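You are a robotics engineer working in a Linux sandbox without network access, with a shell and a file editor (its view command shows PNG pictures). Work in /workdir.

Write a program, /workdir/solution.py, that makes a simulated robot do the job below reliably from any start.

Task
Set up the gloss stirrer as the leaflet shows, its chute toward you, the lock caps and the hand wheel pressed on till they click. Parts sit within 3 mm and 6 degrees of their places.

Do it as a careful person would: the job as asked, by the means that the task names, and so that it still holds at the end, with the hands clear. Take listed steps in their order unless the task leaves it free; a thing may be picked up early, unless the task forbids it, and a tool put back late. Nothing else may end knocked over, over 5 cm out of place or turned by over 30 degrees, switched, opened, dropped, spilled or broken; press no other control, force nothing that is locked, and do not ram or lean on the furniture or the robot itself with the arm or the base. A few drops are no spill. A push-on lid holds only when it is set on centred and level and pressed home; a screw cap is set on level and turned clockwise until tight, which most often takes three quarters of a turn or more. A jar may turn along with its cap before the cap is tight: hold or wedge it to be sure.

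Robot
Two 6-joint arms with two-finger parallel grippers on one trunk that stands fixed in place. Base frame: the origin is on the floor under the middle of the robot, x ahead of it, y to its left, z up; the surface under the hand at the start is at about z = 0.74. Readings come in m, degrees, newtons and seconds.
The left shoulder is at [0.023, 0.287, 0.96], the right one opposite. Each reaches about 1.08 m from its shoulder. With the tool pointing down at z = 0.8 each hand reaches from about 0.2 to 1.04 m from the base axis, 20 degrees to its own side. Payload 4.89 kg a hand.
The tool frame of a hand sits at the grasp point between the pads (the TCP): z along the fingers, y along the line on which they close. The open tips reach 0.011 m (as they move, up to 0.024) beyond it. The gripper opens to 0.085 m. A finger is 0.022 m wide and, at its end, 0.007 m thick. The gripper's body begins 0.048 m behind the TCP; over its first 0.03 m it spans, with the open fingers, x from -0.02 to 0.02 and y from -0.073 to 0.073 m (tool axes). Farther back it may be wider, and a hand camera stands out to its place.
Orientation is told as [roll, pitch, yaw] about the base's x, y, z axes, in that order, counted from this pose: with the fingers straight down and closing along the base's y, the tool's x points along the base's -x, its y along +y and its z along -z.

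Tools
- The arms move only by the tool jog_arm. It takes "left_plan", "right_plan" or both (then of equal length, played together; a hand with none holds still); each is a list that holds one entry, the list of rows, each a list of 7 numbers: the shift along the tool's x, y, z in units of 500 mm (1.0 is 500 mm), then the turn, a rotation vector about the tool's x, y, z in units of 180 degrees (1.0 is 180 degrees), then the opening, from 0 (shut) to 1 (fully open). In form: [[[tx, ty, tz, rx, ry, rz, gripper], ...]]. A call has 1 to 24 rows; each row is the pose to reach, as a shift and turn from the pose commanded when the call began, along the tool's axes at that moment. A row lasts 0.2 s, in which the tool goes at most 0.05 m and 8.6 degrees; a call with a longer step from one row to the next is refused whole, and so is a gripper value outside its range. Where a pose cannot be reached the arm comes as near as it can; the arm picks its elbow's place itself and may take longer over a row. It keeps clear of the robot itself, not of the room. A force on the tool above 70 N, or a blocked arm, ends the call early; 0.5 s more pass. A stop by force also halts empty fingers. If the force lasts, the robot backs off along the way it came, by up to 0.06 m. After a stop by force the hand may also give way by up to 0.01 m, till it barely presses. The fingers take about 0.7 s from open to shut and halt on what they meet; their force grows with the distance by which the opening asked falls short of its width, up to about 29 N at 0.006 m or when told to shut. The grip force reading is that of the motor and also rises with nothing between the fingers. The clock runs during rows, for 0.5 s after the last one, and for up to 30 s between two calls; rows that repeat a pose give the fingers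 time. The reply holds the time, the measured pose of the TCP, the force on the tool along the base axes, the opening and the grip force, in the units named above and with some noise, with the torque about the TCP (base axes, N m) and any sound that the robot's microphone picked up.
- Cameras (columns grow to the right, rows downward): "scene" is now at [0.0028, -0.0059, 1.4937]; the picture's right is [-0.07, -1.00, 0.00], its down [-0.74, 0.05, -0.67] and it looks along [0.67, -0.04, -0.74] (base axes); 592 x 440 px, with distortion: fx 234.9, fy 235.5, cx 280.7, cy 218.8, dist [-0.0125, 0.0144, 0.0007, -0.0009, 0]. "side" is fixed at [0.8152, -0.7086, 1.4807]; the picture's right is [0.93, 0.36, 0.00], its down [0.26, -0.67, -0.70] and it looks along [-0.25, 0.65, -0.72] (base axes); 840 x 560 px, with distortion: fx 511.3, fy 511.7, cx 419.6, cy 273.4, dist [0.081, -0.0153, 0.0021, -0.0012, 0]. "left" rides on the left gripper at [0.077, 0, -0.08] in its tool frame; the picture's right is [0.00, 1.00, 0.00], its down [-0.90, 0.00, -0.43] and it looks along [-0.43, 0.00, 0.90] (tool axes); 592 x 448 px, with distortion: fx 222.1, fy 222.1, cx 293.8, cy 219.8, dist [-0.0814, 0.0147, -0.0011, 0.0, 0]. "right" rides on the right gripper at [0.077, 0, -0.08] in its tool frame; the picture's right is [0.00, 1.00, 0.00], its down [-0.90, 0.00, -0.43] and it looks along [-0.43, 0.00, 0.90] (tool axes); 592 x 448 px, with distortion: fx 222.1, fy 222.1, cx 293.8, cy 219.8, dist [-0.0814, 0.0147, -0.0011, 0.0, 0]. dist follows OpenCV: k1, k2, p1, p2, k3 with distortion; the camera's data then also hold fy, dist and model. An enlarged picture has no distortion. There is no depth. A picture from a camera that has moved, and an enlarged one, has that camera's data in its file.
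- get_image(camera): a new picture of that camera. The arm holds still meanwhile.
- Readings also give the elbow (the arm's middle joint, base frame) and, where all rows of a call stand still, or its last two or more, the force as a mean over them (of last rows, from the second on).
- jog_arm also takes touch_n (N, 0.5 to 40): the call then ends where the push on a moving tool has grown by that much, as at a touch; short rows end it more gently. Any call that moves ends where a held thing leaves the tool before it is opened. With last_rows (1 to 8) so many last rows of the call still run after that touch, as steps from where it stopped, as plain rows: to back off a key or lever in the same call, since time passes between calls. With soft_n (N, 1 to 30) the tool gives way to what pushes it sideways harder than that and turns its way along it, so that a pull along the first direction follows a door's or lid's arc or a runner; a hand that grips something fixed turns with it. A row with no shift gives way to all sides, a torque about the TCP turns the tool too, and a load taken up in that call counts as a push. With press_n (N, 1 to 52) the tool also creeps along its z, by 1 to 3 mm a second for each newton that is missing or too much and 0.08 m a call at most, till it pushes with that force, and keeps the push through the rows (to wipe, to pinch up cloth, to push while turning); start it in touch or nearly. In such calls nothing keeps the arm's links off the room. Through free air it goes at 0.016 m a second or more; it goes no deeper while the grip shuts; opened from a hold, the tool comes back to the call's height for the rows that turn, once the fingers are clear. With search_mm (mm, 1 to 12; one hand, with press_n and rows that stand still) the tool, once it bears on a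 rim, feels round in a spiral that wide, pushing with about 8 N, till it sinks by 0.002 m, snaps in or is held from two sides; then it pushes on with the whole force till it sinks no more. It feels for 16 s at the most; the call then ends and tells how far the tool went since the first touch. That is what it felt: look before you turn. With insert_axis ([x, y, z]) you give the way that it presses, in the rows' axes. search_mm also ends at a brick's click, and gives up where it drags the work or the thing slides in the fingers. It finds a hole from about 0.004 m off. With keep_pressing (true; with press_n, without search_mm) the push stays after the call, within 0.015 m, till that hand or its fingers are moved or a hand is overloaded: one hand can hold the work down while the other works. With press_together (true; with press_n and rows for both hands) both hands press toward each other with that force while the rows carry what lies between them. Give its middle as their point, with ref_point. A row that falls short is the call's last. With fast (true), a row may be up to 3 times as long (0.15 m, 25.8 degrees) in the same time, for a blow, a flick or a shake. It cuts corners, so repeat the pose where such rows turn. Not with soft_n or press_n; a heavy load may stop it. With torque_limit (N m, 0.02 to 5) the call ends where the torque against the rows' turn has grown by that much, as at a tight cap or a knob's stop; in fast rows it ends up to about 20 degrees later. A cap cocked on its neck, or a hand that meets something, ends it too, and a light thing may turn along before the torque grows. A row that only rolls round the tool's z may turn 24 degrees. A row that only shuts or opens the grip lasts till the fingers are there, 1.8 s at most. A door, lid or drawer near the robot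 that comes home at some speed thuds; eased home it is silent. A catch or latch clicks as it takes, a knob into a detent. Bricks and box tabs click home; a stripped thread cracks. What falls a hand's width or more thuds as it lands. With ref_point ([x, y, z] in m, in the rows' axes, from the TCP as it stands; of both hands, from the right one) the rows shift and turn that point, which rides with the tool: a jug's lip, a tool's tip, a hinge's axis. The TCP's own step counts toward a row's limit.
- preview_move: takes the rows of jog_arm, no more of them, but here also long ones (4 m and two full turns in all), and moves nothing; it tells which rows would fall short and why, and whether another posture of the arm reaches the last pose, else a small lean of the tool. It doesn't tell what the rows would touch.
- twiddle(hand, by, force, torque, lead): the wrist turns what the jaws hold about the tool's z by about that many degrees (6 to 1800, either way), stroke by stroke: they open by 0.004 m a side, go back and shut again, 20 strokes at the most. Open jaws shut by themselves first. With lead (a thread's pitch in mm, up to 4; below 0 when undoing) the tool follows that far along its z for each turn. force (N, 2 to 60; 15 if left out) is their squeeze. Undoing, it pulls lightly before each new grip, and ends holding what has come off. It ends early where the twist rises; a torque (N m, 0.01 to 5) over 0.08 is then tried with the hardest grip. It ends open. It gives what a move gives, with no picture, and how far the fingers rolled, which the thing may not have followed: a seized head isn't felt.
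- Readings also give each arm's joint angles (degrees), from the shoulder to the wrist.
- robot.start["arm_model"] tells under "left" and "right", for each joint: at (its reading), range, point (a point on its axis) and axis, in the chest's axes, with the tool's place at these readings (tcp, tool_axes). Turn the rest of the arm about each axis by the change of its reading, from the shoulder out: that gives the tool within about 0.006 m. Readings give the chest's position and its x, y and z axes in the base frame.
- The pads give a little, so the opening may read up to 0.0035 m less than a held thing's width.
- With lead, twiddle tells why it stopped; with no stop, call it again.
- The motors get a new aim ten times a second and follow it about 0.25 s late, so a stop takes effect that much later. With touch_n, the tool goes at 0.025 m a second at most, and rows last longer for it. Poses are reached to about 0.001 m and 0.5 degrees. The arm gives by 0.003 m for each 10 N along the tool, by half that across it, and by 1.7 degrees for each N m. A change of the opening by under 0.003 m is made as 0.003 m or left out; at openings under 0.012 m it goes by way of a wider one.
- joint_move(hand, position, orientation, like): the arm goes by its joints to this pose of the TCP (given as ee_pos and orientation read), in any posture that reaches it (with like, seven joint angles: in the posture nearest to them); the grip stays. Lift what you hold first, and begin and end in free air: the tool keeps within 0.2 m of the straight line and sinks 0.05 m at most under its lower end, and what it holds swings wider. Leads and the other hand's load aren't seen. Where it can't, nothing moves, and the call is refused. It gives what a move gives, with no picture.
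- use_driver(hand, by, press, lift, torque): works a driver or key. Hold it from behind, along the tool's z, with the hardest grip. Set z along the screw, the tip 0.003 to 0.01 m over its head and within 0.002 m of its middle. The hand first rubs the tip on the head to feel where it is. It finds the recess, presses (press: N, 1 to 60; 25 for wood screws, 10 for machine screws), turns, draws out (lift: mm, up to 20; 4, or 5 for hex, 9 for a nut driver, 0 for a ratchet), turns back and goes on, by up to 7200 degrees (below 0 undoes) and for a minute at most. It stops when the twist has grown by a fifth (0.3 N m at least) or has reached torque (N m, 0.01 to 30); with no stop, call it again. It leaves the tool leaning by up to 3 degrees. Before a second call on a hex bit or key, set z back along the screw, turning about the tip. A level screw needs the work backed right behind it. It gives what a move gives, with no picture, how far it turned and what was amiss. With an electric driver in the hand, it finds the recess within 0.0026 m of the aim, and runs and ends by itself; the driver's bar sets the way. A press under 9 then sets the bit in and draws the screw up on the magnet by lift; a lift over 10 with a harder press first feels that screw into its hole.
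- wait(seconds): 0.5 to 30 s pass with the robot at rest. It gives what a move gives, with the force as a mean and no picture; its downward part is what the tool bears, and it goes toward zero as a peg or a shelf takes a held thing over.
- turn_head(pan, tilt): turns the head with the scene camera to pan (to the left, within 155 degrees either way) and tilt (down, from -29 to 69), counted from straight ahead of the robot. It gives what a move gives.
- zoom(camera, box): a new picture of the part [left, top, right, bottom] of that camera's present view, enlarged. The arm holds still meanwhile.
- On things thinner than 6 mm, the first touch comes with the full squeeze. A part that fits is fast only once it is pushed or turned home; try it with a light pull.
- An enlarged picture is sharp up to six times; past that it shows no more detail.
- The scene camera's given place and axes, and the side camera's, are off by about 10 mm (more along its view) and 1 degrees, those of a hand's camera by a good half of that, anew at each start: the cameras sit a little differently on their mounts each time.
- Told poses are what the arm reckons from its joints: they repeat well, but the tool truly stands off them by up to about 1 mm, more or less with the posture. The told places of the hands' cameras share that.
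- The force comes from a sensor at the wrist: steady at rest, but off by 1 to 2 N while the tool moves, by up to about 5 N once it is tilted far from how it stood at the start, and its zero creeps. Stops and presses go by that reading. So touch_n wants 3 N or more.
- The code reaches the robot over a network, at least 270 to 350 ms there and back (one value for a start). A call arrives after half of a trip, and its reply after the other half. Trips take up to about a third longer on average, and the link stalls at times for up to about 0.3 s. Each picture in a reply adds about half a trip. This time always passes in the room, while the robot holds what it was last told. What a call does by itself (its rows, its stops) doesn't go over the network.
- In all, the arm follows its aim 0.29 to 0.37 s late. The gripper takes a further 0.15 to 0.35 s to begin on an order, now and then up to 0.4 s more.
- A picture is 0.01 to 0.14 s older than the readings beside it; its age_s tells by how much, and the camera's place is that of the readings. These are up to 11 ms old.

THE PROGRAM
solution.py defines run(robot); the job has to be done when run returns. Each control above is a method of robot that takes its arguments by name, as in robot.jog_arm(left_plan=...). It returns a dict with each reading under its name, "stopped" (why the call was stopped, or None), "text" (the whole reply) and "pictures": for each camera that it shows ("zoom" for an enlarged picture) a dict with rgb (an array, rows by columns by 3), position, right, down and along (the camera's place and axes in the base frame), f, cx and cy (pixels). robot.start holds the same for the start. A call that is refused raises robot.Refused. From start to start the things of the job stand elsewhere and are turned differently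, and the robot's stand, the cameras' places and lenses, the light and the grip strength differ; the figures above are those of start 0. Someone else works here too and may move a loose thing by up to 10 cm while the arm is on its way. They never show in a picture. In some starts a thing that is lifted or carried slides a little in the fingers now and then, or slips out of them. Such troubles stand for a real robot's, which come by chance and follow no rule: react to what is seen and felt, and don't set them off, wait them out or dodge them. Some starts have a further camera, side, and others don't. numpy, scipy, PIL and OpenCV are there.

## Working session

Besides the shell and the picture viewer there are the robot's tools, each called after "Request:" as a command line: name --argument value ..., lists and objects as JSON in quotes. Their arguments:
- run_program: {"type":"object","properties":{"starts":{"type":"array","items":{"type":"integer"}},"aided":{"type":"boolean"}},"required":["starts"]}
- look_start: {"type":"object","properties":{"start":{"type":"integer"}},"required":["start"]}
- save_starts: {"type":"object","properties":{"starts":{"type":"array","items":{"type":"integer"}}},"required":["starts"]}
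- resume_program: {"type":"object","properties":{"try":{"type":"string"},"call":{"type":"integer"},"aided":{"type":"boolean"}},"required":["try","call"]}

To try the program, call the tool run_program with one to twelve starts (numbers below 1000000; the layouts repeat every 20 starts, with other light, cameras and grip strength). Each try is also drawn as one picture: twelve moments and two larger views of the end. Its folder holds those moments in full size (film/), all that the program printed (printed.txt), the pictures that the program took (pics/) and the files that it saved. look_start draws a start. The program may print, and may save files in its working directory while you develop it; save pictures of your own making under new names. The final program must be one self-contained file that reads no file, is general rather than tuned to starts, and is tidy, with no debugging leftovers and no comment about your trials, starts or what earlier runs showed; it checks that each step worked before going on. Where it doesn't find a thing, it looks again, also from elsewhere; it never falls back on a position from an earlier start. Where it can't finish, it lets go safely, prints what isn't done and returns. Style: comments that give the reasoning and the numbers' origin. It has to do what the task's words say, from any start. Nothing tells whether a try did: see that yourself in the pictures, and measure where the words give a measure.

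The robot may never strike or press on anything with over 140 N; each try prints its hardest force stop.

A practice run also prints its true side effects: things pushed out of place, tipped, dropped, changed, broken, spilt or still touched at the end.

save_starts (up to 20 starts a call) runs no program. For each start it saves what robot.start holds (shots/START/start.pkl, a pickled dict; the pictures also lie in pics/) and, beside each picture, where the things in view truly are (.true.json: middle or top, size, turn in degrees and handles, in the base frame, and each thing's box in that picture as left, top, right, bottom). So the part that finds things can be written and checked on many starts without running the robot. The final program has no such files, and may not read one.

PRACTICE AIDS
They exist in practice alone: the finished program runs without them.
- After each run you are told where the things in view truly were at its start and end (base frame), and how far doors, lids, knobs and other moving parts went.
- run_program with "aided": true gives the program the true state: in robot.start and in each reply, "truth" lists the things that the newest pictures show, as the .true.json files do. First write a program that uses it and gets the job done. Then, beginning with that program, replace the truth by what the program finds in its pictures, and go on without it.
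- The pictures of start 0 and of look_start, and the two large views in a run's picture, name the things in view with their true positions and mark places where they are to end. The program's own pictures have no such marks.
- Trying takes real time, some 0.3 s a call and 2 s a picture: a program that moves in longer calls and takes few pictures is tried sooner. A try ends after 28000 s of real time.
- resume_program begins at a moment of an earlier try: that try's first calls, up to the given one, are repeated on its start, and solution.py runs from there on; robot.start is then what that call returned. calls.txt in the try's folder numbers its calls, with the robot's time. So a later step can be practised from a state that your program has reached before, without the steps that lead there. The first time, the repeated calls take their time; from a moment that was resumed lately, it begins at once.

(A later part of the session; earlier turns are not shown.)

```bash
cd /workdir && cat src/30_vision.py src/40_hand.py
```

```text
# ---------------------------------------------------------------- vision

def camera_pose(picture):
    axes = np.array([picture["right"], picture["down"], picture["along"]], float).T
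    pose = shift(*np.array(picture["position"]) * 1000)
    pose[:3, :3] = Rotation.from_matrix(axes).as_matrix()
    return pose


def edge_field(image):
    """Each pixel's edge direction as a doubled angle, of a length near 1 on any clear edge.

    Doubling makes dark-on-light and light-on-dark alike. The length is measured against the
    picture's grain and against the neighbourhood, so soft shadows count for little.
    """
    smooth = cv2.GaussianBlur(image, (0, 0), 0.8)
    gx, gy = cv2.Sobel(smooth, -1, 1, 0) / 8, cv2.Sobel(smooth, -1, 0, 1) / 8
    field = np.dstack([(gx * gx - gy * gy).sum(axis=2), (2 * gx * gy).sum(axis=2)])
    energy = (gx * gx + gy * gy).sum(axis=2)
    grain = 4 * np.median(energy[energy > 0]) + 0.3
    around = cv2.GaussianBlur(np.sqrt(energy), (0, 0), 2.5) ** 2
    return (field / (energy + 1.5 * around + grain)[..., None] * 1.5).astype(np.float32)


class View:
    """An enlarged, hence undistorted, picture of a hand camera.

    told is the camera's pose as the robot tells it, pose the one with the mount's error taken out.
    blockers lists the (shape, pose) of what may stand in the way.
    """

    def __init__(self, picture, mount_error, blockers=()):
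        self.rgb = picture["rgb"].astype(np.float32)
        self.smooth = cv2.GaussianBlur(self.rgb, (0, 0), 0.8)
        self.f, self.middle = picture["f"], np.array([picture["cx"], picture["cy"]])
        self.told = camera_pose(picture)
        self.pose = self.told @ mount_error
        self.blockers = list(blockers)
        self.fields = {}
        strips = cv2.blur(self.smooth, (1, 5))
        self.grain = np.median(norm(np.diff(strips, axis=1), axis=2))

    @property
    def eye(self):
        return self.pose[:3, 3]

    def project(self, points):
        local = apply(inv(self.pose), points)
        return local[..., :2] / local[..., 2:].clip(1) * self.f + self.middle

    def outline(self, shape, pose, blocked=True):
        """The shape's visible edge points, with their pixels and the edges' normals there."""
        points, directions = shape.outline(apply(inv(pose), self.eye))
        world = apply(pose, points)
        pixels = self.project(world)
        along = unit(self.project(apply(pose, points + 0.1 * directions)) - pixels)
        keep = np.ones(len(points), bool)
        if blocked:
            keep = ((pixels > 3) & (pixels < np.array(self.rgb.shape[1::-1]) - 4)).all(axis=1)
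            for other, other_pose in self.blockers:
                to_other = inv(other_pose)
                keep[keep] = ~other.hides(apply(to_other, world[keep]), apply(to_other, self.eye))
        return points[keep], pixels[keep], (along[:, ::-1] * [-1, 1])[keep]

    def trace(self, shape, pose, reach):
        """For each visible edge point, the picture's nearest clear edge within reach pixels."""
        points, pixels, normals = self.outline(shape, pose)
        if not len(points):
            return points, pixels, normals, np.zeros(0, bool)
        steps = np.arange(-reach - 4, reach + 4.01, 0.5)
        line = pixels[:, None] + steps[:, None] * normals[:, None]
        profile = 0
        for aside in range(-2, 3):      # five lines side by side calm the grain
            at = (line + aside * (normals[:, ::-1] * [-1, 1])[:, None]).astype(np.float32)
            profile += cv2.remap(self.smooth, at, None, cv2.INTER_LINEAR, borderMode=cv2.BORDER_REPLICATE) / 5
        slope = norm(profile[:, 2:] - profile[:, :-2], axis=2)
        before, here, after = slope[:, :-2], slope[:, 1:-1], slope[:, 2:]
        # A peak has to stand out of the grain, and of the ripple that sharpening lays beside an edge.
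        least = np.maximum(2.5 * self.grain + 0.4, 0.25 * cv2.dilate(here, np.ones((1, 15), np.uint8)))
        merit = ((here >= before) & (here > after) & (here > least) & (abs(steps[2:-2]) <= reach))
        merit = merit * here ** 0.3 * np.exp(-0.5 * (steps[2:-2] / (0.6 * reach)) ** 2)
        pick = np.arange(len(points)), merit.argmax(axis=1)
        bend = np.minimum(before[pick] - 2 * here[pick] + after[pick], -1e-6)
        offset = steps[2:-2][pick[1]] + (0.25 * (before[pick] - after[pick]) / bend).clip(-0.5, 0.5)
        return points, pixels + offset[:, None] * normals, normals, merit[pick] > 0

    def slide(self, shape, pose, radius):
        """Slide the shape's outline over the picture, up to radius mm: (score, best pose)."""
        centre = apply(inv(self.pose) @ pose, shape.centre)
        if centre[2] < 30:
            return 0.0, pose
        # Shrink the picture till the shape is about 70 pixels across: that forgives a rough guess.
        shrink = 2 ** (max(0, round(2 * np.log2(self.f / centre[2] * min(shape.size, 45) / 35))) / 2)
        if shrink not in self.fields:
            small = cv2.resize(self.rgb, None, fx=1 / shrink, fy=1 / shrink, interpolation=cv2.INTER_AREA)
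            self.fields[shrink] = cv2.GaussianBlur(edge_field(small), (0, 0), 0.8)
        field = self.fields[shrink]
        _, pixels, normals = self.outline(shape, pose)
        if len(pixels) < 20:
            return 0.0, pose
        span = int(radius * self.f / centre[2] / shrink) + 1
        cells = np.round((pixels + 0.5) / shrink - 0.5).astype(int)
        low, high = cells.min(axis=0), cells.max(axis=0) + 1
        stencil = np.zeros((*(high - low)[::-1], 2), np.float32)
        doubled = np.c_[normals[:, 0] ** 2 - normals[:, 1] ** 2, 2 * normals.prod(axis=1)]
        np.add.at(stencil, tuple((cells - low).T[::-1]), doubled / len(cells))
        padded = cv2.copyMakeBorder(field, span, span, span, span, cv2.BORDER_CONSTANT)
        patch = padded[low[1]:high[1] + 2 * span, low[0]:high[0] + 2 * span]
        _, score, _, best = cv2.minMaxLoc(cv2.matchTemplate(patch, stencil, cv2.TM_CCORR))
        across = (np.array(best) - span) * shrink * centre[2] / self.f
        # Keep the height, which is better known than the distance from the camera.
        was = apply(pose, shape.centre)
        ray = apply(self.pose, centre + [*across, 0]) - self.eye
        stretch = (was[2] - self.eye[2]) / ray[2] if ray[2] < -0.5 * norm(ray) else 1.0
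        return score, shift(*(self.eye + stretch * ray - was)) @ pose


def adjust(views, traces, shape, pose, guess, slack, scale, mount_slack=None):
    """Move the pose till the traced edges fit: Gauss-Newton steps with Cauchy weights.

    slack gives the expected error of the guess, as turns about and shifts along the base axes.
    With mount_slack, the error of the camera's mount is solved for as well, in the views.
    """
    weights = 1 / np.array([*slack, *(mount_slack or [])], float)
    for _ in range(5):
        centre = apply(pose, shape.centre)
        rows, misses = [], []
        for view, (points, pixels, normals, found) in zip(views, traces):
            world, normals = apply(pose, points[found]), normals[found]
            local = apply(inv(view.pose), world)
            flat = local[:, :2] / local[:, 2:]
            miss = ((flat * view.f + view.middle - pixels[found]) * normals).sum(axis=1)
            pull = np.c_[normals, -(normals * flat).sum(axis=1)] * view.f / local[:, 2:]
            push = pull @ view.pose[:3, :3].T
            row = np.c_[np.radians(np.cross(world - centre, push)), push, -np.radians(np.cross(local, pull)), -pull]
            # Neighbouring points err together, so a view counts as 25 points good to half a pixel.
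            trust = np.sqrt(100 / max(len(miss), 25) / (1 + (miss / scale) ** 2))
            rows.append(row[:, :len(weights)] * trust[:, None])
            misses.append(miss * trust)
        off = [rotation_of(pose @ inv(guess)), centre - apply(guess, shape.centre)]
        if mount_slack:
            error = inv(views[0].told) @ views[0].pose
            off += [rotation_of(error), error[:3, 3]]
        # A round thing's spin about its own axis cannot be seen, so it is left as it is.
        spin = np.r_[100 * shape.round * pose[:3, 2], np.zeros(len(weights) - 3)]
        step = -np.linalg.lstsq(np.vstack([*rows, np.diag(weights), spin]),
                                np.r_[np.concatenate(misses), np.concatenate(off) * weights, 0], rcond=None)[0]
        pose = shift(*(centre + step[3:6])) @ turn(*step[:3]) @ shift(*-centre) @ pose
        if mount_slack:
            for view in views:
                view.pose = view.pose @ shift(*step[9:]) @ turn(*step[6:9])
    return pose


def refine(view, shape, guess, slack):
    """Fit the shape to the picture's edges: (share of its outline that was found, pose)."""
    pose = guess
    per_mm = view.f / norm(apply(guess, shape.centre) - view.eye)
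    for reach in np.geomspace(np.clip((1.5 + shape.size / 40) * per_mm, 4, 16), 2, 6):
        pose = adjust([view], [view.trace(shape, pose, reach)], shape, pose, guess, slack, reach / 4)
    points, pixels, normals, found = view.trace(shape, pose, 2)
    miss = ((view.project(apply(pose, points)) - pixels) * normals).sum(axis=1)
    # A sliver of outline proves nothing: at least a third of it has to be in sight.
    in_sight = max(len(points), len(view.outline(shape, pose, blocked=False)[0]) / 3, 1)
    return (found & (abs(miss) < max(1.0, 0.15 * per_mm))).sum() / in_sight, pose


def match(view, shape, guesses, radius, slack, finalists=3):
    """The best fit that starts within radius mm of one of the guesses: (share found, pose)."""
    slid = sorted((view.slide(shape, guess, radius) for guess in guesses), key=lambda s: -s[0])
    starts = guesses[:1]
    for _, pose in slid[:finalists]:
        # Try it nearer and farther too, in steps that change its outline by about 1 mm.
        ray = apply(pose, shape.centre) - view.eye
        count = int(2 * slack[5] * shape.size / norm(ray))
        tries = [view.slide(shape, shift(*(k * ray / shape.size)) @ pose, 3) for k in range(-count, count + 1)]
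        starts.append(max(tries, key=lambda s: s[0])[1])
    return max((refine(view, shape, start, slack) for start in starts), key=lambda fit: fit[0])


def pinned(view, shape, pose, expected):
    """The fit again, drawn toward the expected height and tilt if it agrees with them.

    One picture gives a thing's bearing very well, but its tilt only to a degree or so. Its height
    is about as sure as the expected one, so the two are met halfway.
    """
    centre = apply(pose, shape.centre)
    rise = apply(expected, shape.centre)[2] - centre[2]
    if abs(rise) > 2.5 or angle_between(pose[:3, 2], expected[:3, 2]) > 3:
        return pose
    ray = centre - view.eye
    level = swing(pose[:3, 2], expected[:3, 2])
    guess = shift(*(centre + ray * rise / 2 / ray[2])) @ level @ shift(*-centre) @ pose
    return refine(view, shape, guess, (0.02, 0.02, 3, 3, 3, 0.02))[1]


def resting_poses(thing, centre, floor):
    """All the ways in which the thing can lie on a level floor with its middle over this point."""
    step = np.clip(np.degrees(4 / thing.shape.size), 2, 20)     # its far points move by 4 mm
    poses = []
    for tilt in thing.rests:
        span = 360 if tilt % 180 else thing.period
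        for yaw in np.arange(0, max(span, 1), step):
            pose = turn(z=yaw) @ turn(y=tilt)
            middle, lowest = apply(pose, thing.shape.centre), apply(pose, thing.shape.points)[:, 2].min()
            poses.append(shift(centre[0] - middle[0], centre[1] - middle[1], floor - lowest) @ pose)
    return poses


def colour_map(rgb, colour):
    """How much each pixel has of a colour, taking the picture's brighter half (the table) for white."""
    grey = rgb.mean(axis=2)
    r, g, b = np.moveaxis(rgb / np.median(rgb[grey >= np.median(grey)], axis=0), 2, 0)
    total = r + g + b + 0.15
    if colour in ("black", "white"):
        return np.log(total) * (1 if colour == "white" else -1)
    return ({"yellow": np.minimum(r, g) - b, "pink": np.minimum(r - g, 3 * (b - g)),
             "purple": np.minimum(b - g, 2 * (b - r))}[colour] / total).clip(0)


def has_colour(view, thing, pose):
    """Whether a brightly coloured thing's colour is there; black and white prove little."""
    if thing.colour in (None, "black", "white"):
        return True
    mask = np.zeros(view.rgb.shape[:2], np.uint8)
    hull = cv2.convexHull(view.project(apply(pose, thing.shape.points)).astype(np.int32))
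    cv2.fillConvexPoly(mask, hull, 1)
    return mask.any() and (colour_map(view.smooth, thing.colour)[mask > 0] > 0.05).mean() > 0.04


def likely_places(view, thing, floor, area, count=3):
    """Where in the area (x0, y0, x1, y1) the thing may be: by its round edge, and by its colour."""
    xs, ys = np.meshgrid(np.arange(area[0], area[2]), np.arange(area[1], area[3]))

    def plan(image, z):     # the picture laid onto a level plane, 1 mm to the pixel
        pixels = view.project(np.dstack([xs, ys, np.full(xs.shape, z)])).astype(np.float32)
        inside = ((pixels > 0) & (pixels < np.array(view.rgb.shape[1::-1]))).all(axis=2)
        return cv2.remap(image, pixels, None, cv2.INTER_LINEAR, borderMode=cv2.BORDER_REPLICATE), inside

    maps = []
    if thing.ring:
        radius, height = thing.ring
        picture, inside = plan(view.rgb, floor + height)
        field = edge_field(picture) * inside[..., None]
        dx, dy = np.meshgrid(*[np.arange(-int(radius) - 8, int(radius) + 9)] * 2)
        ring = np.exp(-0.5 * ((np.hypot(dx, dy) - radius) / (0.8 + radius / 30)) ** 2)
        doubled = 2 * np.arctan2(dy, dx)
        maps.append(cv2.filter2D(field[..., 0], -1, ring * np.cos(doubled))
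                    + cv2.filter2D(field[..., 1], -1, ring * np.sin(doubled)))
    if thing.colour:
        picture, inside = plan(colour_map(view.smooth, thing.colour), floor + min(thing.shape.centre[2], 20))
        blurred = cv2.GaussianBlur(picture, (0, 0), 0.45 * min(thing.shape.size, 80))
        xx, xy, yy = (cv2.Sobel(blurred, -1, 2 - k, k, ksize=5) for k in range(3))
        maps.append((-(xx + yy) - np.hypot(xx - yy, 2 * xy)) * inside)      # falls off to all sides
    places = []
    for response in maps * count:
        best = np.unravel_index(response.argmax(), response.shape)
        place = np.array([xs[best], ys[best]])
        response[np.hypot(xs - place[0], ys - place[1]) < thing.shape.size] = -np.inf
        if all(norm(place - other) > 8 for other in places):
            places.append(place)
    return places


# ---------------------------------------------------------------- hands

class Trouble(Exception):
    """A step did not go as planned."""


FULL_OPENING = 85.0


def finger_reach(gap):
    """How far the tips stand beyond the TCP: they swing on 57 mm links, from 24 mm shut to 11 open."""
    return 24.0 - 57 + np.sqrt(57 ** 2 - (gap / 2 - 5.5) ** 2)


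def hand_shape(gap, whole=False):
    """The gripper as boxes in the tool frame; whole adds the camera and the wrist."""
    tip, inner = finger_reach(gap), gap / 2
    boxes = [((-20, -73, -78), (20, 73, -48))]
    for half, outer, near, far in ((11, 7.5, 0, 12), (11, 14, 12, 34), (14, 30, 34, 46), (20, 46, 46, 72)):
        outer = min(inner + outer, 73)
        boxes += [((-half, inner, tip - far), (half, outer, tip - near)),
                  ((-half, -outer, tip - far), (half, -inner, tip - near))]
    if whole:
        boxes += [((-42, -45, -260), (42, 45, -70)), ((40, -35, -125), (105, 35, -62))]
    return Shape(boxes=boxes)


class Hand:
    """One arm with its gripper and its camera."""

    def __init__(self, robot, side):
        self.robot, self.side = robot, side
        self.sign = 1 if side == "left" else -1
        self.read(robot.start)
        self.aim = self.tool            # our reckoning of the commanded pose, which the rows count from
        self.opening = FULL_OPENING
        self.lens = robot.start["pictures"][side]
        self.mount = inv(self.tool) @ camera_pose(self.lens)
        self.mount_error = np.eye(4)
        self.held = None                # the part in the fingers
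        self.grip = None                # its pose in the tool frame
        self.heard_click = False

    def read(self, reply):
        roll, pitch, yaw = reply[self.side + "_orientation"]
        place = np.array(reply[self.side + "_ee_pos"]) * 1000
        self.tool = shift(*place) @ turn(z=yaw) @ turn(y=pitch) @ turn(x=roll) @ DOWN
        self.gap = reply[self.side + "_finger_gap"] * 1000

    def heading(self, point):
        """The yaw at which the last joint is in mid-range with the tool here.

        The arm turns about a vertical axis at (60, +-420), and the tool runs 127 mm inside its plane.
        """
        x, y = point[0] - 60, point[1] - 420 * self.sign
        return np.degrees(np.arctan2(y, x) + self.sign * np.arcsin(127 / max(np.hypot(x, y), 127)))

    def reaches(self, tool):
        """Whether the arm can take this pose, with a margin to its stretch and to the wrist's stop.

        The wrist lies 242 mm behind the TCP and 100 mm beyond the end of the 817 mm arm.
        """
        x, y, z = apply(tool, [0, 0, -242]) - [60, 420 * self.sign, 960]
        stretch = np.hypot(np.sqrt(max(x * x + y * y - 127 ** 2, 0)) - 100, z)
        return 170 < stretch < 800 and abs(wrap(yaw_of(tool @ DOWN) - self.heading(tool[:3, 3]))) < 165

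    def path(self, start, goal, step):
        """Poses along the straight line, eased at both ends; the yaw never passes the wrist's stop."""
        ends = []
        for pose in (start, goal):
            middle = self.heading(pose[:3, 3])
            yaw = middle + wrap(yaw_of(pose @ DOWN) - middle)
            ends.append(np.r_[pose[:3, 3], yaw, rotation_of(turn(z=-yaw) @ pose @ DOWN)[:2]])
        change = ends[1] - ends[0]
        # Easing makes the longest row 1.5 times the mean one; a row may turn by 8.6 degrees.
        count = int(1.5 * max(norm(change[:3]) / step, norm(change[3:]) / 7.5)) + 1
        stations = [ends[0] + change * t * t * (3 - 2 * t) for t in np.arange(1, count + 1) / count]
        return [shift(*s[:3]) @ turn(z=s[3]) @ turn(*s[4:]) @ DOWN for s in stations]

    def play(self, poses, **options):
        """Run the poses as rows. Returns why the robot stopped early, or None."""
        for first in range(0, len(poses), 24):
            batch = poses[first:first + 24]
            steps = [inv(self.aim) @ pose for pose in batch]
            rows = [np.r_[s[:3, 3] / 500, rotation_of(s) / 180, self.opening / FULL_OPENING].tolist()
                    for s in steps]
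            reply = self.robot.jog_arm(**{self.side + "_plan": [rows]}, **options)
            self.read(reply)
            self.heard_click |= bool(re.search("heard:.*(snap|click)", reply["text"]))
            # The joints stick within about 0.7 mm of the aim. Beyond that the reckoning is out.
            miss = inv(batch[-1]) @ self.tool
            sound = norm(miss[:3, 3]) < 1.0 and norm(rotation_of(miss)) < 0.5 and not reply["stopped"]
            self.aim = batch[-1] if sound else self.tool
            if reply["stopped"]:
                return reply["stopped"]
        return None

    def move(self, *goals, step=45):
        """Go through free air, goal after goal."""
        poses = [self.aim]
        for goal in goals:
            poses += self.path(poses[-1], goal, step)
        stopped = self.play(poses[1:] + poses[-1:])
        if not stopped and self.aim is self.tool:
            stopped = self.play(self.path(self.aim, goals[-1], step) + [goals[-1]])
        miss = inv(goals[-1]) @ self.tool
        if stopped or norm(miss[:3, 3]) > 4 or norm(rotation_of(miss)) > 3:
            raise Trouble(f"the {self.side} hand did not get where it should: {stopped or 'out of reach'}")

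    def feel(self, goal, force=4.0, step=4.0):
        """Go slowly toward the goal till something is touched. Returns whether that happened."""
        count = int(norm(goal[:3, 3] - self.aim[:3, 3]) / step) + 1
        places = np.linspace(self.aim[:3, 3], goal[:3, 3], count + 1)[1:]
        stopped = self.play([placed_at(goal, place) for place in places], touch_n=force)
        if stopped and "as much as was asked" not in stopped:
            raise Trouble(f"the {self.side} hand was stopped: {stopped}")
        return bool(stopped)

    def press(self, force, **options):
        """Push along the tool for a second, or for as long as a search takes."""
        self.play([self.aim] * 5, press_n=force, **options)
        self.aim = self.tool

    def set_opening(self, opening):
        self.opening = float(np.clip(opening, 0, FULL_OPENING))
        self.play([self.aim] * 3)

    def camera_at(self, tool):
        return tool @ self.mount @ self.mount_error

    def look(self, point, radius, blockers=()):
        """An enlarged picture that shows this much around the point."""
        x, y, z = apply(inv(self.camera_at(self.tool)), point)
        lens, size = self.lens, np.array(self.lens["rgb"].shape[1::-1])
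        flat = np.array([x, y]) / max(z, 1)
        bend = 1 + lens["dist"][0] * (flat @ flat) + lens["dist"][1] * (flat @ flat) ** 2
        half = size / 2 * np.clip(lens["f"] * radius / max(z, 1) / (size[1] / 2), 1 / 6, 1)     # sharp to 6 times
        middle = np.clip(flat * bend * lens["f"] + [lens["cx"], lens["cy"]], half, size - half)
        reply = self.robot.zoom(camera=self.side, box=np.r_[middle - half, middle + half].tolist())
        view = View(reply["pictures"]["zoom"], self.mount_error, blockers)
        self.tool = view.told @ inv(self.mount)
        view.blockers.append((hand_shape(self.gap), self.tool))
        return view
```

```bash
cd /workdir && cat src/50_job.py
```

```text
# ---------------------------------------------------------------- the job

LYING = (10, 10, 10, 10, 10, 6)     # slack of a thing that may lean, or sit on a tray's rim
STEADY = (3, 3, 5, 10, 10, 4)       # slack of a thing that stands level


class Job:
    def __init__(self, robot):
        self.hands = {1: Hand(robot, "left"), -1: Hand(robot, "right")}
        self.hand = self.hands[1]       # the one at work; the other is parked
        self.stand = Thing("stand", STAND, "purple", (58, 26), period=180)
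        self.parts = make_parts()
        self.trays = {1: Thing("bowl tray", BOWL_TRAY), -1: Thing("lid tray", LID_TRAY)}
        self.table = 740.0

    # ------------------------------------------------------------ what is where

    def known(self, but=None):
        if self.hand.held:
            self.hand.held.pose = self.hand.tool @ self.hand.grip
        return [t for t in (self.stand, *self.trays.values(), *self.parts) if t.pose is not None and t is not but]

    def floor_at(self, points):
        floor = np.full(np.shape(points)[:-1], self.table)
        for tray in self.trays.values():
            if tray.pose is not None:
                floor = floor + TRAY_FLOOR * (abs(apply(inv(tray.pose), points)[..., :2]) < (133, 123)).all(axis=-1)
        return floor

    def clearance(self, tool, shape, but):
        """How near a hand of this shape comes to the table and to the things on it."""
        points = np.vstack([apply(t.pose, t.shape.skin) for t in self.known(but)])
        points = apply(inv(tool), points[norm(points - tool[:3, 3], axis=1) < 200])
        corners = apply(tool, shape.points)
        return min(shape.box_distance(points).min(initial=99), (corners[:, 2] - self.floor_at(corners)).min())

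    # ------------------------------------------------------------ getting about

    def travel(self, goal):
        """Up, across and down, with the fingers and their load clear of all that stands on the table."""
        hand = self.hand
        if norm((goal - hand.aim)[:2, 3]) < 10 and norm(rotation_of(inv(goal) @ hand.aim)) < 10:
            return hand.move(goal)
        body = hand_shape(min(hand.gap, hand.opening), whole=True).points
        if hand.held:
            body = np.vstack([body, apply(hand.grip, hand.held.shape.points)])
        height = max(self.safe_height() - (body @ pose[2, :3]).min() for pose in hand.path(hand.aim, goal, 20))
        ends = [placed_at(pose, [*pose[:2, 3], max(pose[2, 3], height)]) for pose in (hand.aim, goal)]
        hand.move(*ends, goal)

    def safe_height(self):
        """Above the highest thing, or an upright paddle on its tray, with room for a load that slides down."""
        return max([self.table + 106, *(t.points[:, 2].max() for t in self.known(self.hand.held))]) + 20

    def park(self):
        self.travel(shift(450, 450 * self.hand.sign, self.table + 320) @ DOWN)

    def use(self, side):
        if self.hand is not self.hands[side]:
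            self.park()
            self.hand = self.hands[side]

    def face(self, point, distance, yaw=0, pitch=0):
        """The tool pose from which the camera sees the point at this distance, well above the fingers."""
        tool = turn(z=yaw) @ turn(y=pitch) @ DOWN
        sight = tool[:3, :3] @ unit(np.array([-0.17, 0, 1]))
        return placed_at(tool, point - distance * sight - self.hand.camera_at(tool)[:3, 3])

    def look(self, point, radius, but=None):
        return self.hand.look(point, radius, [(t.shape, t.pose) for t in self.known(but)])

    # ------------------------------------------------------------ finding things

    def spot(self, view, thing, area):
        """Search the picture for the thing, and make sure of it in an enlarged one."""
        for place in likely_places(view, thing, self.table + 2, area):
            if any(norm(place - other.centre[:2]) < 12 for other in self.known(thing) if other in self.parts):
                continue
            floor = self.floor_at([*place, 0])
            slack = LYING if len(thing.rests) > 1 else STEADY
            share, pose = match(view, thing.shape, resting_poses(thing, place, floor), 15, slack)
            if share < thing.proof - 0.15 or not has_colour(view, thing, pose):
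                continue
            centre = apply(pose, thing.shape.centre)
            close = self.look(centre, thing.shape.size + 15, thing)
            share, pose = match(close, thing.shape, [pose, *resting_poses(thing, centre, floor)], 8, slack, 6)
            if share > thing.proof:
                thing.pose = pose
                return True
        return False

    def find_stand(self):
        for x, y in (650, 0), (550, 100), (550, -100), (750, 0):
            middle = np.array([x, y, self.table])
            self.travel(self.face(middle, 380))
            if self.spot(self.look(middle, 260), self.stand, (x - 220, y - 260, x + 220, y + 260)):
                # Of its two like ends, +x is the one away from the robot.
                self.stand.pose = shift(*self.stand.pose[:3, 3]) @ turn(z=wrap(yaw_of(self.stand.pose), 180))
                return
        raise Trouble("the stand is not to be found")

    def calibrate(self):
        """Find how the camera sits on its mount: the stand must show at one place from all sides."""
        hand, pose = self.hand, self.stand.pose
        views, traces = [], []
        for distance, yaw, pitch in (340, 0, 0), (300, 70, -15), (260, 0, -30), (300, -70, -15), (260, 0, 0):
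            tool = self.face(self.stand.centre, distance, yaw, pitch)
            if hand.reaches(tool):
                self.travel(tool)
                view = hand.look(self.stand.centre, 100)
                share, fit = match(view, STAND, [pose], 35, (2, 2, 3, 10, 10, 15))
                if share > self.stand.proof:
                    views.append(view)
                    traces.append(view.trace(STAND, fit, 2))
        if len(views) < 3:
            raise Trouble(f"the {hand.side} camera does not show the stand clearly")
        for scale in 30, 3, 0.7:
            pose = adjust(views, traces, STAND, pose, self.stand.pose, (0.3, 0.3, 10, 50, 50, 50), scale,
                          mount_slack=(1, 1, 1, 10, 10, 10))
        hand.mount_error = inv(views[0].told) @ views[0].pose
        self.stand.pose = shift(*pose[:3, 3]) @ turn(z=yaw_of(pose))
        self.table = pose[2, 3]

    def overlook(self, x, y):
        """A wide picture of the table at this place, counted from the stand, and the area to search in it."""
        middle = self.stand.pose[:3, 3] + [x, y, 0]
        self.travel(self.face(middle, 400))
        far = min(middle[0] + 230, self.stand.pose[0, 3] + 190)     # the leaflet's pictures begin there
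        return self.look(middle, 230), (middle[0] - 200, middle[1] - 240, far, middle[1] + 240)

    def survey(self):
        """Find the tray and the parts on this hand's side, to know what the fingers must keep off."""
        side = self.hand.sign
        view, area = self.overlook(-50, 290 * side)
        tray = self.trays[side]
        guesses = [self.stand.pose @ shift(10, 280 * side) @ turn(z=yaw) for yaw in range(-30, 31, 2)]
        share, pose = match(view, tray.shape, guesses, 110, (0.1, 0.1, 5, 10, 10, 0.5))
        if share > 0.5:
            tray.pose = pose
        for part in self.parts:
            if part.side == side and not part.fitted:
                part.pose = None
                self.spot(view, part, area)

    def find(self, part, near=None):
        """Look for a part all over the table, first near the point where it went missing."""
        part.pose = None
        places = [(x, y * side) for side in (part.side, -part.side)
                  for x, y in ((-50, 290), (-200, 200), (-120, 460), (60, 180), (60, 420), (-120, 1))]
        if near is not None:
            places.insert(0, (near - self.stand.pose[:3, 3])[:2])
        for x, y in places:
            if abs(y) > 120:
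                self.use(1 if y > 0 else -1)
            view, area = self.overlook(x, y)
            view.blockers = [b for b in view.blockers if b[0] is not part.shape]
            if self.spot(view, part, area):
                return
        raise Trouble(f"the {part.name} is not to be found")

    def measure(self, thing, guess, radius, slack=STEADY):
        """A close look at a thing that should be near the guess: the picture and the pose, or None."""
        view = self.look(apply(guess, thing.shape.centre), thing.shape.size + radius, thing)
        share, pose = match(view, thing.shape, [guess], radius, slack)
        return view, (pose if share > thing.proof else None)

    # ------------------------------------------------------------ taking a part

    def grasps(self, part):
        """Tool orientations that close across the part's axis, each with its drawback."""
        axis = part.pose[:3, 2]
        if tilt_of(part.pose) < 25:
            for yaw in range(-180, 180, 10):
                tool = swing(UP, axis) @ turn(z=yaw) @ DOWN
                # On the stand the tool has the yaw that it has against the part, if that is not round.
                later = wrap(yaw - yaw_of(part.pose), part.period) if part.period else 0
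                yield tool, (yaw / 90) ** 2 + (later / 90) ** 2
            return
        for lean, bearing in [(0, 0), *product((12, 25), range(0, 360, 30))]:
            along = (turn(z=bearing) @ turn(y=lean) @ DOWN)[:3, 2]
            across = np.cross(axis, along)
            if norm(across) < 0.15:
                continue
            for sign in 1, -1:
                tool = np.eye(4)
                y = sign * unit(across)
                tool[:3, :3] = np.c_[np.cross(y, along), y, along]
                lean_needed = self.lean_to_right(inv(tool) @ part.pose)
                left_over = abs(lean_needed - np.clip(lean_needed, *LEANS))
                yield tool, abs(y[2]) * 3 + abs(lean_needed) / 60 + min(left_over, 30) / 15 + left_over / 60

    @staticmethod
    def lean_to_right(grip):
        """By how much the tool has to lean, camera up, to stand a part in this grip upright."""
        return np.degrees(np.arctan2(grip[0, 2], -grip[2, 2]))

    def plan_grasp(self, part):
        """The tool pose and the opening that leave most room: 4 mm is all the room that counts."""
        best = -np.inf, None, None
        waist = apply(part.pose, [0, 0, part.waist])
        shut = hand_shape(part.width, whole=True)
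        opened = {spare: hand_shape(part.width + spare, whole=True) for spare in (14, 7)}
        offsets = (0,) if tilt_of(part.pose) < 25 else (0, -5, 5)
        for tool, drawback in sorted(self.grasps(part), key=lambda grasp: grasp[1]):
            for less, aside, spare in product((0, 2, 4), offsets, opened):
                cost = drawback + 0.4 * less + 0.1 * abs(aside) + 0.1 * (14 - spare)
                pose = placed_at(tool, waist) @ shift(aside, 0, part.depth - less - finger_reach(part.width))
                if 8 - cost > best[0] and part.depth - less > 2 and self.hand.reaches(pose):
                    room = min(self.clearance(pose, shape, part) for shape in (shut, opened[spare]))
                    merit = 2 * min(room, 4) - cost - 10 * (room < 0.5)
                    if merit > best[0]:
                        best = merit, pose, part.width + spare
        if best[1] is None:
            raise Trouble(f"the {part.name} is out of reach")
        return best[1:]

    def pick(self, part):
        if part.pose is None:
            self.find(part)
        for _ in range(6):
            offset = part.centre[1] - self.stand.centre[1]
            self.use(part.side if abs(offset) < 120 else 1 if offset > 0 else -1)
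            hand = self.hand
            tool, opening = self.plan_grasp(part)
            above = part.points[:, 2].max() + 45 + finger_reach(opening) - tool[2, 3]
            hand.opening = opening
            self.travel(shift(z=above) @ tool)
            view, pose = self.measure(part, part.pose, 15, LYING if len(part.rests) > 1 else STEADY)
            if pose is None:
                self.find(part, near=part.centre)
                continue
            level = shift(z=float(self.floor_at(pose[:3, 3])))
            part.pose = pinned(view, part.shape, pose, level)
            planned, (tool, opening) = tool, self.plan_grasp(part)
            if norm((planned - tool)[:3, 3]) < 9 and norm(rotation_of(inv(planned) @ tool)) < 25:
                break
        else:
            raise Trouble(f"the {part.name} is not seen clearly enough to grip it")
        hand.opening = opening
        hand.move(shift(z=above - 15) @ tool)
        if hand.feel(tool):
            if hand.tool[2, 3] - tool[2, 3] > 2.5:
                raise Trouble(f"the fingers met something on the way down to the {part.name}")
            hand.move(shift(z=1) @ hand.tool)
        hand.set_opening(0)
        if not part.width - 5 < hand.gap < part.width + 3:
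            hand.set_opening(opening)
            raise Trouble(f"the fingers missed the {part.name}")
        grip = inv(hand.tool) @ part.pose
        hand.held, hand.grip = part, shift(y=-apply(grip, [0, 0, part.waist])[1]) @ grip    # the jaws centre it
        hand.move(shift(z=25) @ hand.aim, step=12)

    def check_grip(self):
        """Measure how the part sits in the fingers now."""
        hand, part = self.hand, self.hand.held
        view, pose = self.measure(part, hand.tool @ hand.grip, 14, (6, 6, 6, 5, 5, 8))
        if pose is None:
            raise Trouble(f"the {part.name} does not sit in the fingers as it should")
        hand.grip = inv(hand.tool) @ pinned(view, part.shape, pose, hand.tool @ hand.grip)

    def release(self):
        hand = self.hand
        hand.held.pose = hand.tool @ hand.grip
        width, hand.held = hand.held.width, None
        hand.set_opening(width + 10)
        hand.move(hand.aim @ shift(z=-12), shift(z=55) @ hand.aim @ shift(z=-12), step=15)

    def put_down(self):
        """Set the held part on a free spot in front of the stand, as upright as the wrist allows."""
        hand, part = self.hand, self.hand.held
        self.check_grip()
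        lean = np.clip(self.lean_to_right(hand.grip), *LEANS)
        shape = hand_shape(FULL_OPENING, whole=True)
        others = np.vstack([t.points for t in self.known(part)])
        options = []
        for x, y in product((-200, -240), (0, 60, 120, 180, 240)):
            place = self.stand.pose[:3, 3] + [x, y * hand.sign, 0]
            # Leaning sideways, fingers inward, keeps the wrist's links high above the table.
            yaw = hand.heading(place) + 90 * hand.sign if abs(lean) > 20 else 0
            tool = turn(z=yaw) @ DOWN @ turn(y=lean)
            points = apply(tool @ hand.grip, part.shape.points)
            tool = placed_at(tool, place - [*points[:, :2].mean(axis=0), points[:, 2].min()])
            room = min(norm(others[:, :2] - place[:2], axis=1).min() - part.shape.size, 70)
            if hand.reaches(tool):
                options.append((room + 3 * min(self.clearance(shift(z=10) @ tool, shape, part), 10), tool))
        tool = max(options, key=lambda option: option[0])[1]
        self.travel(shift(z=25) @ tool)
        hand.feel(shift(z=-5) @ tool, step=2)
        self.release()

    # ------------------------------------------------------------ fitting a part

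    def seat_of(self, part):
        """Where the held part belongs, at the turn that asks least of the wrist."""
        goal = self.stand.pose @ part.seat
        yaw = yaw_of(goal @ inv(self.hand.grip) @ DOWN)
        return goal @ turn(z=(wrap(yaw, part.period) if part.period else 0) - yaw)

    def sight_seat(self, part):
        """Measure the seat from straight above, where neither the part hides it nor its height matters."""
        hand = self.hand
        goal = self.seat_of(part)
        tool = shift(z=self.safe_height() - goal[2, 3]) @ goal @ inv(hand.grip)
        self.travel(shift(*(goal - hand.camera_at(tool))[:2, 3]) @ tool)
        if part.port:
            view = hand.look(apply(goal, part.port.centre), 20)
            share, pose = match(view, part.port, [goal], 5, (0.02, 0.02, 0.02, 3, 3, 0.02))
            if share > 0.7:
                return pose
        view, pose = self.measure(self.stand, self.stand.pose, 15)
        if pose is None:
            raise Trouble("the stand is not where it was")
        self.stand.pose = pinned(view, STAND, pose, self.stand.pose)
        return self.seat_of(part)

    def insert(self, part):
        """Lower the held part onto its seat and let go. Returns the seat as it was measured."""
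        hand = self.hand
        goal = self.sight_seat(part)

        def tool_for(height):
            return shift(z=height) @ goal @ inv(hand.grip)

        def height():
            return (hand.tool @ hand.grip)[2, 3] - goal[2, 3]

        self.check_grip()
        hand.move(tool_for(max(height(), self.safe_height() - goal[2, 3])), tool_for(part.entry + 25), step=25)
        hand.feel(tool_for(part.entry + 6))
        self.check_grip()
        hand.move(tool_for(part.entry + 4), step=5)
        hand.feel(tool_for(-3), step=2)
        log("touch at", height())
        if height() > 2:        # it bears on a rim, or it has slid down in the fingers
            self.check_grip()
        if height() > 2:
            hand.press(10, search_mm=3)
            log("after search", height())
        if height() > 4:
            hand.move(tool_for(part.entry + 8), step=8)
            raise Trouble(f"the {part.name} did not go on")
        if part.press:
            for force in 8, 12, 16, 20, 25:
                if not hand.heard_click and height() > -3:
                    hand.press(force)
                    log("after press", force, height())
        self.release()
        part.pose = goal
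        return goal

    def press_home(self, part):
        """Press on the part's top with shut fingers, for a grip that slid before the part clicked."""
        hand = self.hand
        tool = shift(*(apply(part.pose, part.press) + finger_reach(0) * UP)) @ DOWN
        hand.set_opening(0)
        hand.move(placed_at(tool, [*tool[:2, 3], hand.aim[2, 3]]), shift(z=10) @ tool, step=15)
        hand.feel(shift(z=-4) @ tool, step=2)
        for force in 25, 35, 45:
            if not hand.heard_click:
                hand.press(force)
        hand.move(shift(z=45) @ tool, step=15)

    def sits_right(self, part, goal):
        view, pose = self.measure(part, goal, 10)
        if pose is None:
            part.pose = None
            return False
        log("seated", (inv(goal) @ pose)[:3, 3], tilt_of(pose), yaw_of(pose))
        part.pose = pinned(view, part.shape, pose, goal)
        off = inv(goal) @ part.pose
        return norm(off[:3, 3]) < 2.5 and tilt_of(off) < 4 and (not part.period or abs(yaw_of(off)) < 5)

    def back_off(self):
        """After a mishap: make sure of what is in the fingers, and go up into free air."""
        hand = self.hand
        if hand.held and hand.gap < hand.held.width - 5:
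            lost, hand.held = hand.held, None
            lost.pose = None
        hand.move(shift(z=max(self.table + 200 - hand.tool[2, 3], 0)) @ hand.tool, step=20)

    def fit(self, part):
        for _ in range(7):
            try:
                if not self.hand.held:
                    self.pick(part)
                if abs(self.lean_to_right(self.hand.grip)) > 20:
                    self.put_down()
                    continue
                self.hand.heard_click = False
                goal = self.insert(part)
                if not self.sits_right(part, goal):
                    raise Trouble(f"the {part.name} does not sit right")
                if part.press and not self.hand.heard_click:
                    self.press_home(part)
                part.fitted = True
                return
            except Trouble as trouble:
                print(f"Trying again: {trouble}.")
                self.back_off()
        raise Trouble(f"the {part.name} could not be fitted")

    def work(self):
        self.hand = self.hands[-1]
        self.use(1)
        self.find_stand()
        for side in 1, -1:
            self.use(side)
            self.calibrate()
            self.survey()
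        for part in self.parts:
            self.fit(part)
        self.park()


LEANS = (-25, 65)


def log(*a):
    pass


def run(robot):
    Job(robot).work()
```

```bash
cd /workdir && cat dev/hook.py dev/lib.py dev/t6.py dev/t4.py dev/sum.sh dev/show.py; ls runs; ls shots
```

```text
# ======== development hook
import pickle as _pk, time as _tm, os as _os
np.set_printoptions(suppress=True, precision=2, linewidth=220, legacy='1.25')
_LOG = open('log.txt', 'w'); _N = [0]; _VIEWS = []; _CALL = [0]
_NAMES = {id(v): k for k, v in list(globals().items()) if isinstance(v, Shape)}
def log(*a):
    print(*[round(float(x), 2) if isinstance(x, (float, np.floating)) else x for x in a], file=_LOG, flush=True)
def print_(*a):
    log('PRINT', *a)
_match = match
def match(view, shape, guesses, radius, slack, finalists=3):
    t = _tm.time(); q, P = _match(view, shape, guesses, radius, slack, finalists); _N[0] += 1
    im = np.ascontiguousarray(view.rgb[..., ::-1]).astype(np.uint8)
    pts, px, n, found = view.trace(shape, P, 2)
    for a, e, f in zip(view.project(apply(P, pts)), px, found):
        cv2.circle(im, tuple(np.round(a * 16).astype(int).tolist()), 16, (0, 255, 0) if f and norm(a - e) < 1.3 else (0, 0, 255), -1, cv2.LINE_AA, 4)
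    cv2.putText(im, '%d %s %.2f' % (_N[0], _NAMES.get(id(shape)), q), (2, 22), 0, 0.8, (0, 255, 255), 2, cv2.LINE_AA)
    cv2.imwrite('m%03d.jpg' % _N[0], im)
    _VIEWS.append(dict(n=_N[0], name=_NAMES.get(id(shape)), png=cv2.imencode('.png', view.rgb.astype(np.uint8))[1], f=view.f, middle=view.middle, told=view.told, pose=view.pose,
                       blockers=[(_NAMES.get(id(s)) or s.boxes, p) for s, p in view.blockers], guess=guesses[0], fit=P, q=q, radius=radius, slack=slack))
    d = apply(P, shape.centre) - apply(guesses[0], shape.centre)
    log(' m%d' % _N[0], _NAMES.get(id(shape)), q, P[:3, 3].round(1), 'tilt %.1f yaw %.1f' % (tilt_of(P), yaw_of(P)), 'd', d.round(2), '%.1fs' % (_tm.time() - t))
    return q, P
class _R:
    def __init__(s, r): s.r = r; s.start = r.start; s.Refused = r.Refused
    def __getattr__(s, k):
        f = getattr(s.r, k)
        def g(**kw):
            o = f(**kw); _CALL[0] += 1
            opts = {a: b for a, b in kw.items() if not a.endswith('plan') and a not in ('box', 'camera')}
            extra = [l for l in o['text'].split('\n') if l and not l.startswith(('time_s', 'left_', 'right_', 'chest', 'head pan', 'left joints', 'right joints'))]
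            if k == 'jog_arm':
                sd = 'left' if 'left_plan' in kw else 'right'
                if opts or o['stopped'] or 'heard' in o['text'] or len(kw[sd + '_plan'][0]) == 3:
                    log('  c%d' % _CALL[0], 't%.0f' % o['time_s'], opts, np.array(o[sd + '_ee_pos']) * 1000, 'F', o[sd + '_force'], 'gap %.1f' % (o[sd + '_finger_gap'] * 1000), ' | '.join(extra)[:260])
            return o
        return g
def _wrap(name):
    f = getattr(Job, name)
    def g(self, *a, **k):
        log(name, *[getattr(x, 'name', '') for x in a], 'c%d' % _CALL[0])
        try: return f(self, *a, **k)
        except Trouble as t: log('TROUBLE in', name, t); raise
    setattr(Job, name, g)
for _n in ('pick', 'insert', 'put_down', 'find', 'survey', 'back_off', 'press_home'): _wrap(_n)
_pinned = pinned
def pinned(view, shape, pose, expected):
    P = _pinned(view, shape, pose, expected)
    if P is pose: log('    NOT PINNED')
    else: log('    pinned by', (P - pose)[:3, 3].round(2), 'to', P[:3, 3].round(2))
    return P
_run = run
def run(robot):
    try: _run(_R(robot))
    finally: _pk.dump(_VIEWS, open('views.pkl', 'wb'))
import glob,pickle,time,os
exec(''.join(open(f).read() for f in sorted(glob.glob('/workdir/src/*.py'))))
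np.set_printoptions(suppress=True,precision=2,linewidth=200,legacy='1.25')
def draw(v,shape,pose,txt='',sc=1):
    im=cv2.resize(np.ascontiguousarray(v.rgb[...,::-1]).astype(np.uint8),None,fx=sc,fy=sc,interpolation=cv2.INTER_CUBIC)
    if pose is not None:
        pts,px,n,found=v.trace(shape,pose,2); uv=v.project(apply(pose,pts))
        for q,e,f in zip(uv,px,found):
            cv2.circle(im,tuple(np.round(((q+.5)*sc-.5)*16).astype(int).tolist()),14,(0,255,0) if f and norm(q-e)<1.2 else (0,0,255),-1,cv2.LINE_AA,4)
    cv2.putText(im,txt,(2,16),0,0.6,(0,255,255),1,cv2.LINE_AA)
    return im
def tiles(ims,cols,fn,sc=1):
    ims=[cv2.resize(i,None,fx=sc,fy=sc,interpolation=cv2.INTER_AREA) for i in ims]
    while len(ims)%cols: ims.append(np.zeros_like(ims[0]))
    cv2.imwrite(fn,np.vstack([np.hstack(ims[i:i+cols]) for i in range(0,len(ims),cols)]))

def load(run):
    d=sorted(glob.glob('/workdir/runs/'+run+'*'))[-1]; out={}
    for r in pickle.load(open(d+'/views.pkl','rb')):
        T=r['told']
        v=View(dict(rgb=cv2.imdecode(r['png'],1),f=r['f'],cx=r['middle'][0],cy=r['middle'][1],position=T[:3,3]/1000,right=T[:3,0],down=T[:3,1],along=T[:3,2]),inv(T)@r['pose'],
               [(globals()[s] if isinstance(s,str) else Shape(boxes=s),p) for s,p in r['blockers']])
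        r['v']=v; r['shape']=globals().get(r['name']); out[r['n']]=r
    return out
exec(open('/workdir/dev/lib.py').read())
from scipy.optimize import least_squares
def solve(S,guess,sp,sr):
    def unpack(p): return shift(*p[:3])@turn(*p[3:6]), shift(*p[6:9])@turn(z=p[9])
    def misfit(p):
        error,stand=unpack(p); rows=[p[:3]/10,p[3:6]/0.7]
        for told,seen in S:
            off=inv(stand)@told@error@seen
            rows+=[(apply(off,STAND.centre)-STAND.centre)/sp,rotation_of(off)/sr]
        return np.concatenate(rows)
    r=least_squares(misfit,np.r_[np.zeros(6),guess[:3,3],yaw_of(guess)],loss='soft_l1')
    return r.x,r.fun[6:].reshape(-1,6)
sets=[]
for f in sorted(glob.glob('runs/00[78]_*/data.pkl')):
    d,truth=pickle.load(open(f,'rb'))
    T=[np.array(t['centre'])*1000 for t in truth if t['name']=='stirrer stand'][0]; T[2]=740
    for side in('left','right'):
        S=[]
        for s,k,p,me,t in d:
            if s==side and k=='cal':
                v=View(p,me); q,P=refine(v,STAND,shift(*T),(2,2,3,10,10,15)); S.append((v.told,inv(v.pose)@P))
        sets.append((f[9:17]+side[0],S,T))
for run,T in(('011_start26',[688,-90,740]),('011_start22',[638,10,740]),('011_start34',[638,-40,740])):
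    R=[r for r in load(run).values() if r['radius']==35]
    for k in(0,5): sets.append((run[4:]+'lr'[k//5],[(r['told'],inv(r['pose'])@r['fit']) for r in R[k:k+5]],np.array(T)))
for sp,sr in((.5,.15),(.5,.07),(1,.07)):
    E=[]
    for n,S,T in sets:
        x,res=solve(S,shift(*T),sp,sr); E.append(np.r_[x[6:9]-T,x[9],(res[:,:3]*sp).std(0),(res[:,3:]*sr).std(0)])
        if '26' in n: print(n,x)
    E=np.array(E); print(sp,sr,'mean',E.mean(0),'sd',E[:,:4].std(0),'max',abs(E[:,:4]).max(0))
exec(open('/workdir/dev/lib.py').read())
NM={'bowl':'stirrer bowl','paddle':'stirring paddle','lid':'stirrer lid','bushing':'shaft bushing','chute':'glitter chute','hand wheel':'hand wheel','left lock cap':'lock cap'}
ims=[]
for f in sorted(glob.glob('runs/00[78]_*/data.pkl')):
    d,truth=pickle.load(open(f,'rb'))
    S=[np.array(t['centre'])*1000 for t in truth if t['name']=='stirrer stand'][0]
    stand,parts=make_kit(); out=f.split('/')[1][4:]+': '
    V={s:View(p,me,[(hand_shape(85),t)]) for s,k,p,me,t in d if k=='over'}
    for s in V: ims.append(np.ascontiguousarray(V[s].rgb[...,::-1]).astype(np.uint8))
    for p in parts:
        if p.name not in NM: continue
        tr=[np.array(t['centre'])*1000 for t in truth if t['name']==NM[p.name]]
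        side='left' if tr[0][1]>S[1] else 'right'; v=V[side]; sg=1 if side=='left' else -1
        area=(S[0]-300,S[1]+(60 if sg>0 else -560),S[0]+200,S[1]+(560 if sg>0 else -60))
        t0=time.time()
        res=[]
        for pl in likely_places(v,p,742,area):
            q,P=match(v,p.shape,resting_poses(p,pl,742),10,(2,2,10,10,10,3))
            res.append((q,min(norm(apply(P,p.shape.centre)[:2]-t[:2]) for t in tr)))
        out+=' | %s '%p.name[:6]+' '.join('%.2f%s'%(q,'*' if e<6 else '') for q,e in res)+' %.0fs'%(time.time()-t0)
    print(out)
tiles(ims,6,'/tmp/a.png',0.55)
#!/bin/bash
# brief digest of a run's log
for d in /workdir/runs/$1*; do echo "== $(basename $d)"; grep -E '^(pick|put_down|find|back_off|press_home|TROUBLE|touch|after|seated)|heard|NOT PINNED' $d/log.txt | sed -E 's/^ +c[0-9]+ .*(heard: [a-z ,]+).*/<\1>/; s/^pick /\n/; s/ +/ /g; s/after //; s/touch at/T/' | tr '\n' ';' | sed 's/;;/\n/g' | cut -c1-${2:-420}; echo; done
import sys,glob,cv2,numpy as np
d=sorted(glob.glob('/workdir/runs/'+sys.argv[1]+'*'))[-1]; sc=float(sys.argv[2]); ns=[]
for a in sys.argv[3:]:
    if '-' in a: x,y=a.split('-'); ns+=range(int(x),int(y)+1)
    else: ns.append(int(a))
ims=[cv2.resize(cv2.imread(d+'/m%03d.jpg'%n),None,fx=sc,fy=sc,interpolation=cv2.INTER_AREA) for n in ns]
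cols=min(len(ims),int(1800/ims[0].shape[1]))
while len(ims)%cols: ims.append(np.zeros_like(ims[0]))
cv2.imwrite('/tmp/a.png',np.vstack([np.hstack(ims[i:i+cols]) for i in range(0,len(ims),cols)]))
002_start0
003_start0
004_start0
005_start0
006_start0
006_start14
006_start15
006_start16
006_start2
006_start3
006_start5
006_start6
006_start7
006_start9
007_start0
008_start107
008_start129
008_start154
008_start175
008_start196
008_start211
008_start22
008_start43
008_start65
008_start86
009_start0
010_start0
011_start22
011_start26
011_start34
0
1
10
11
12
13
14
15
16
17
18
19
2
3
4
5
6
7
8
9
```

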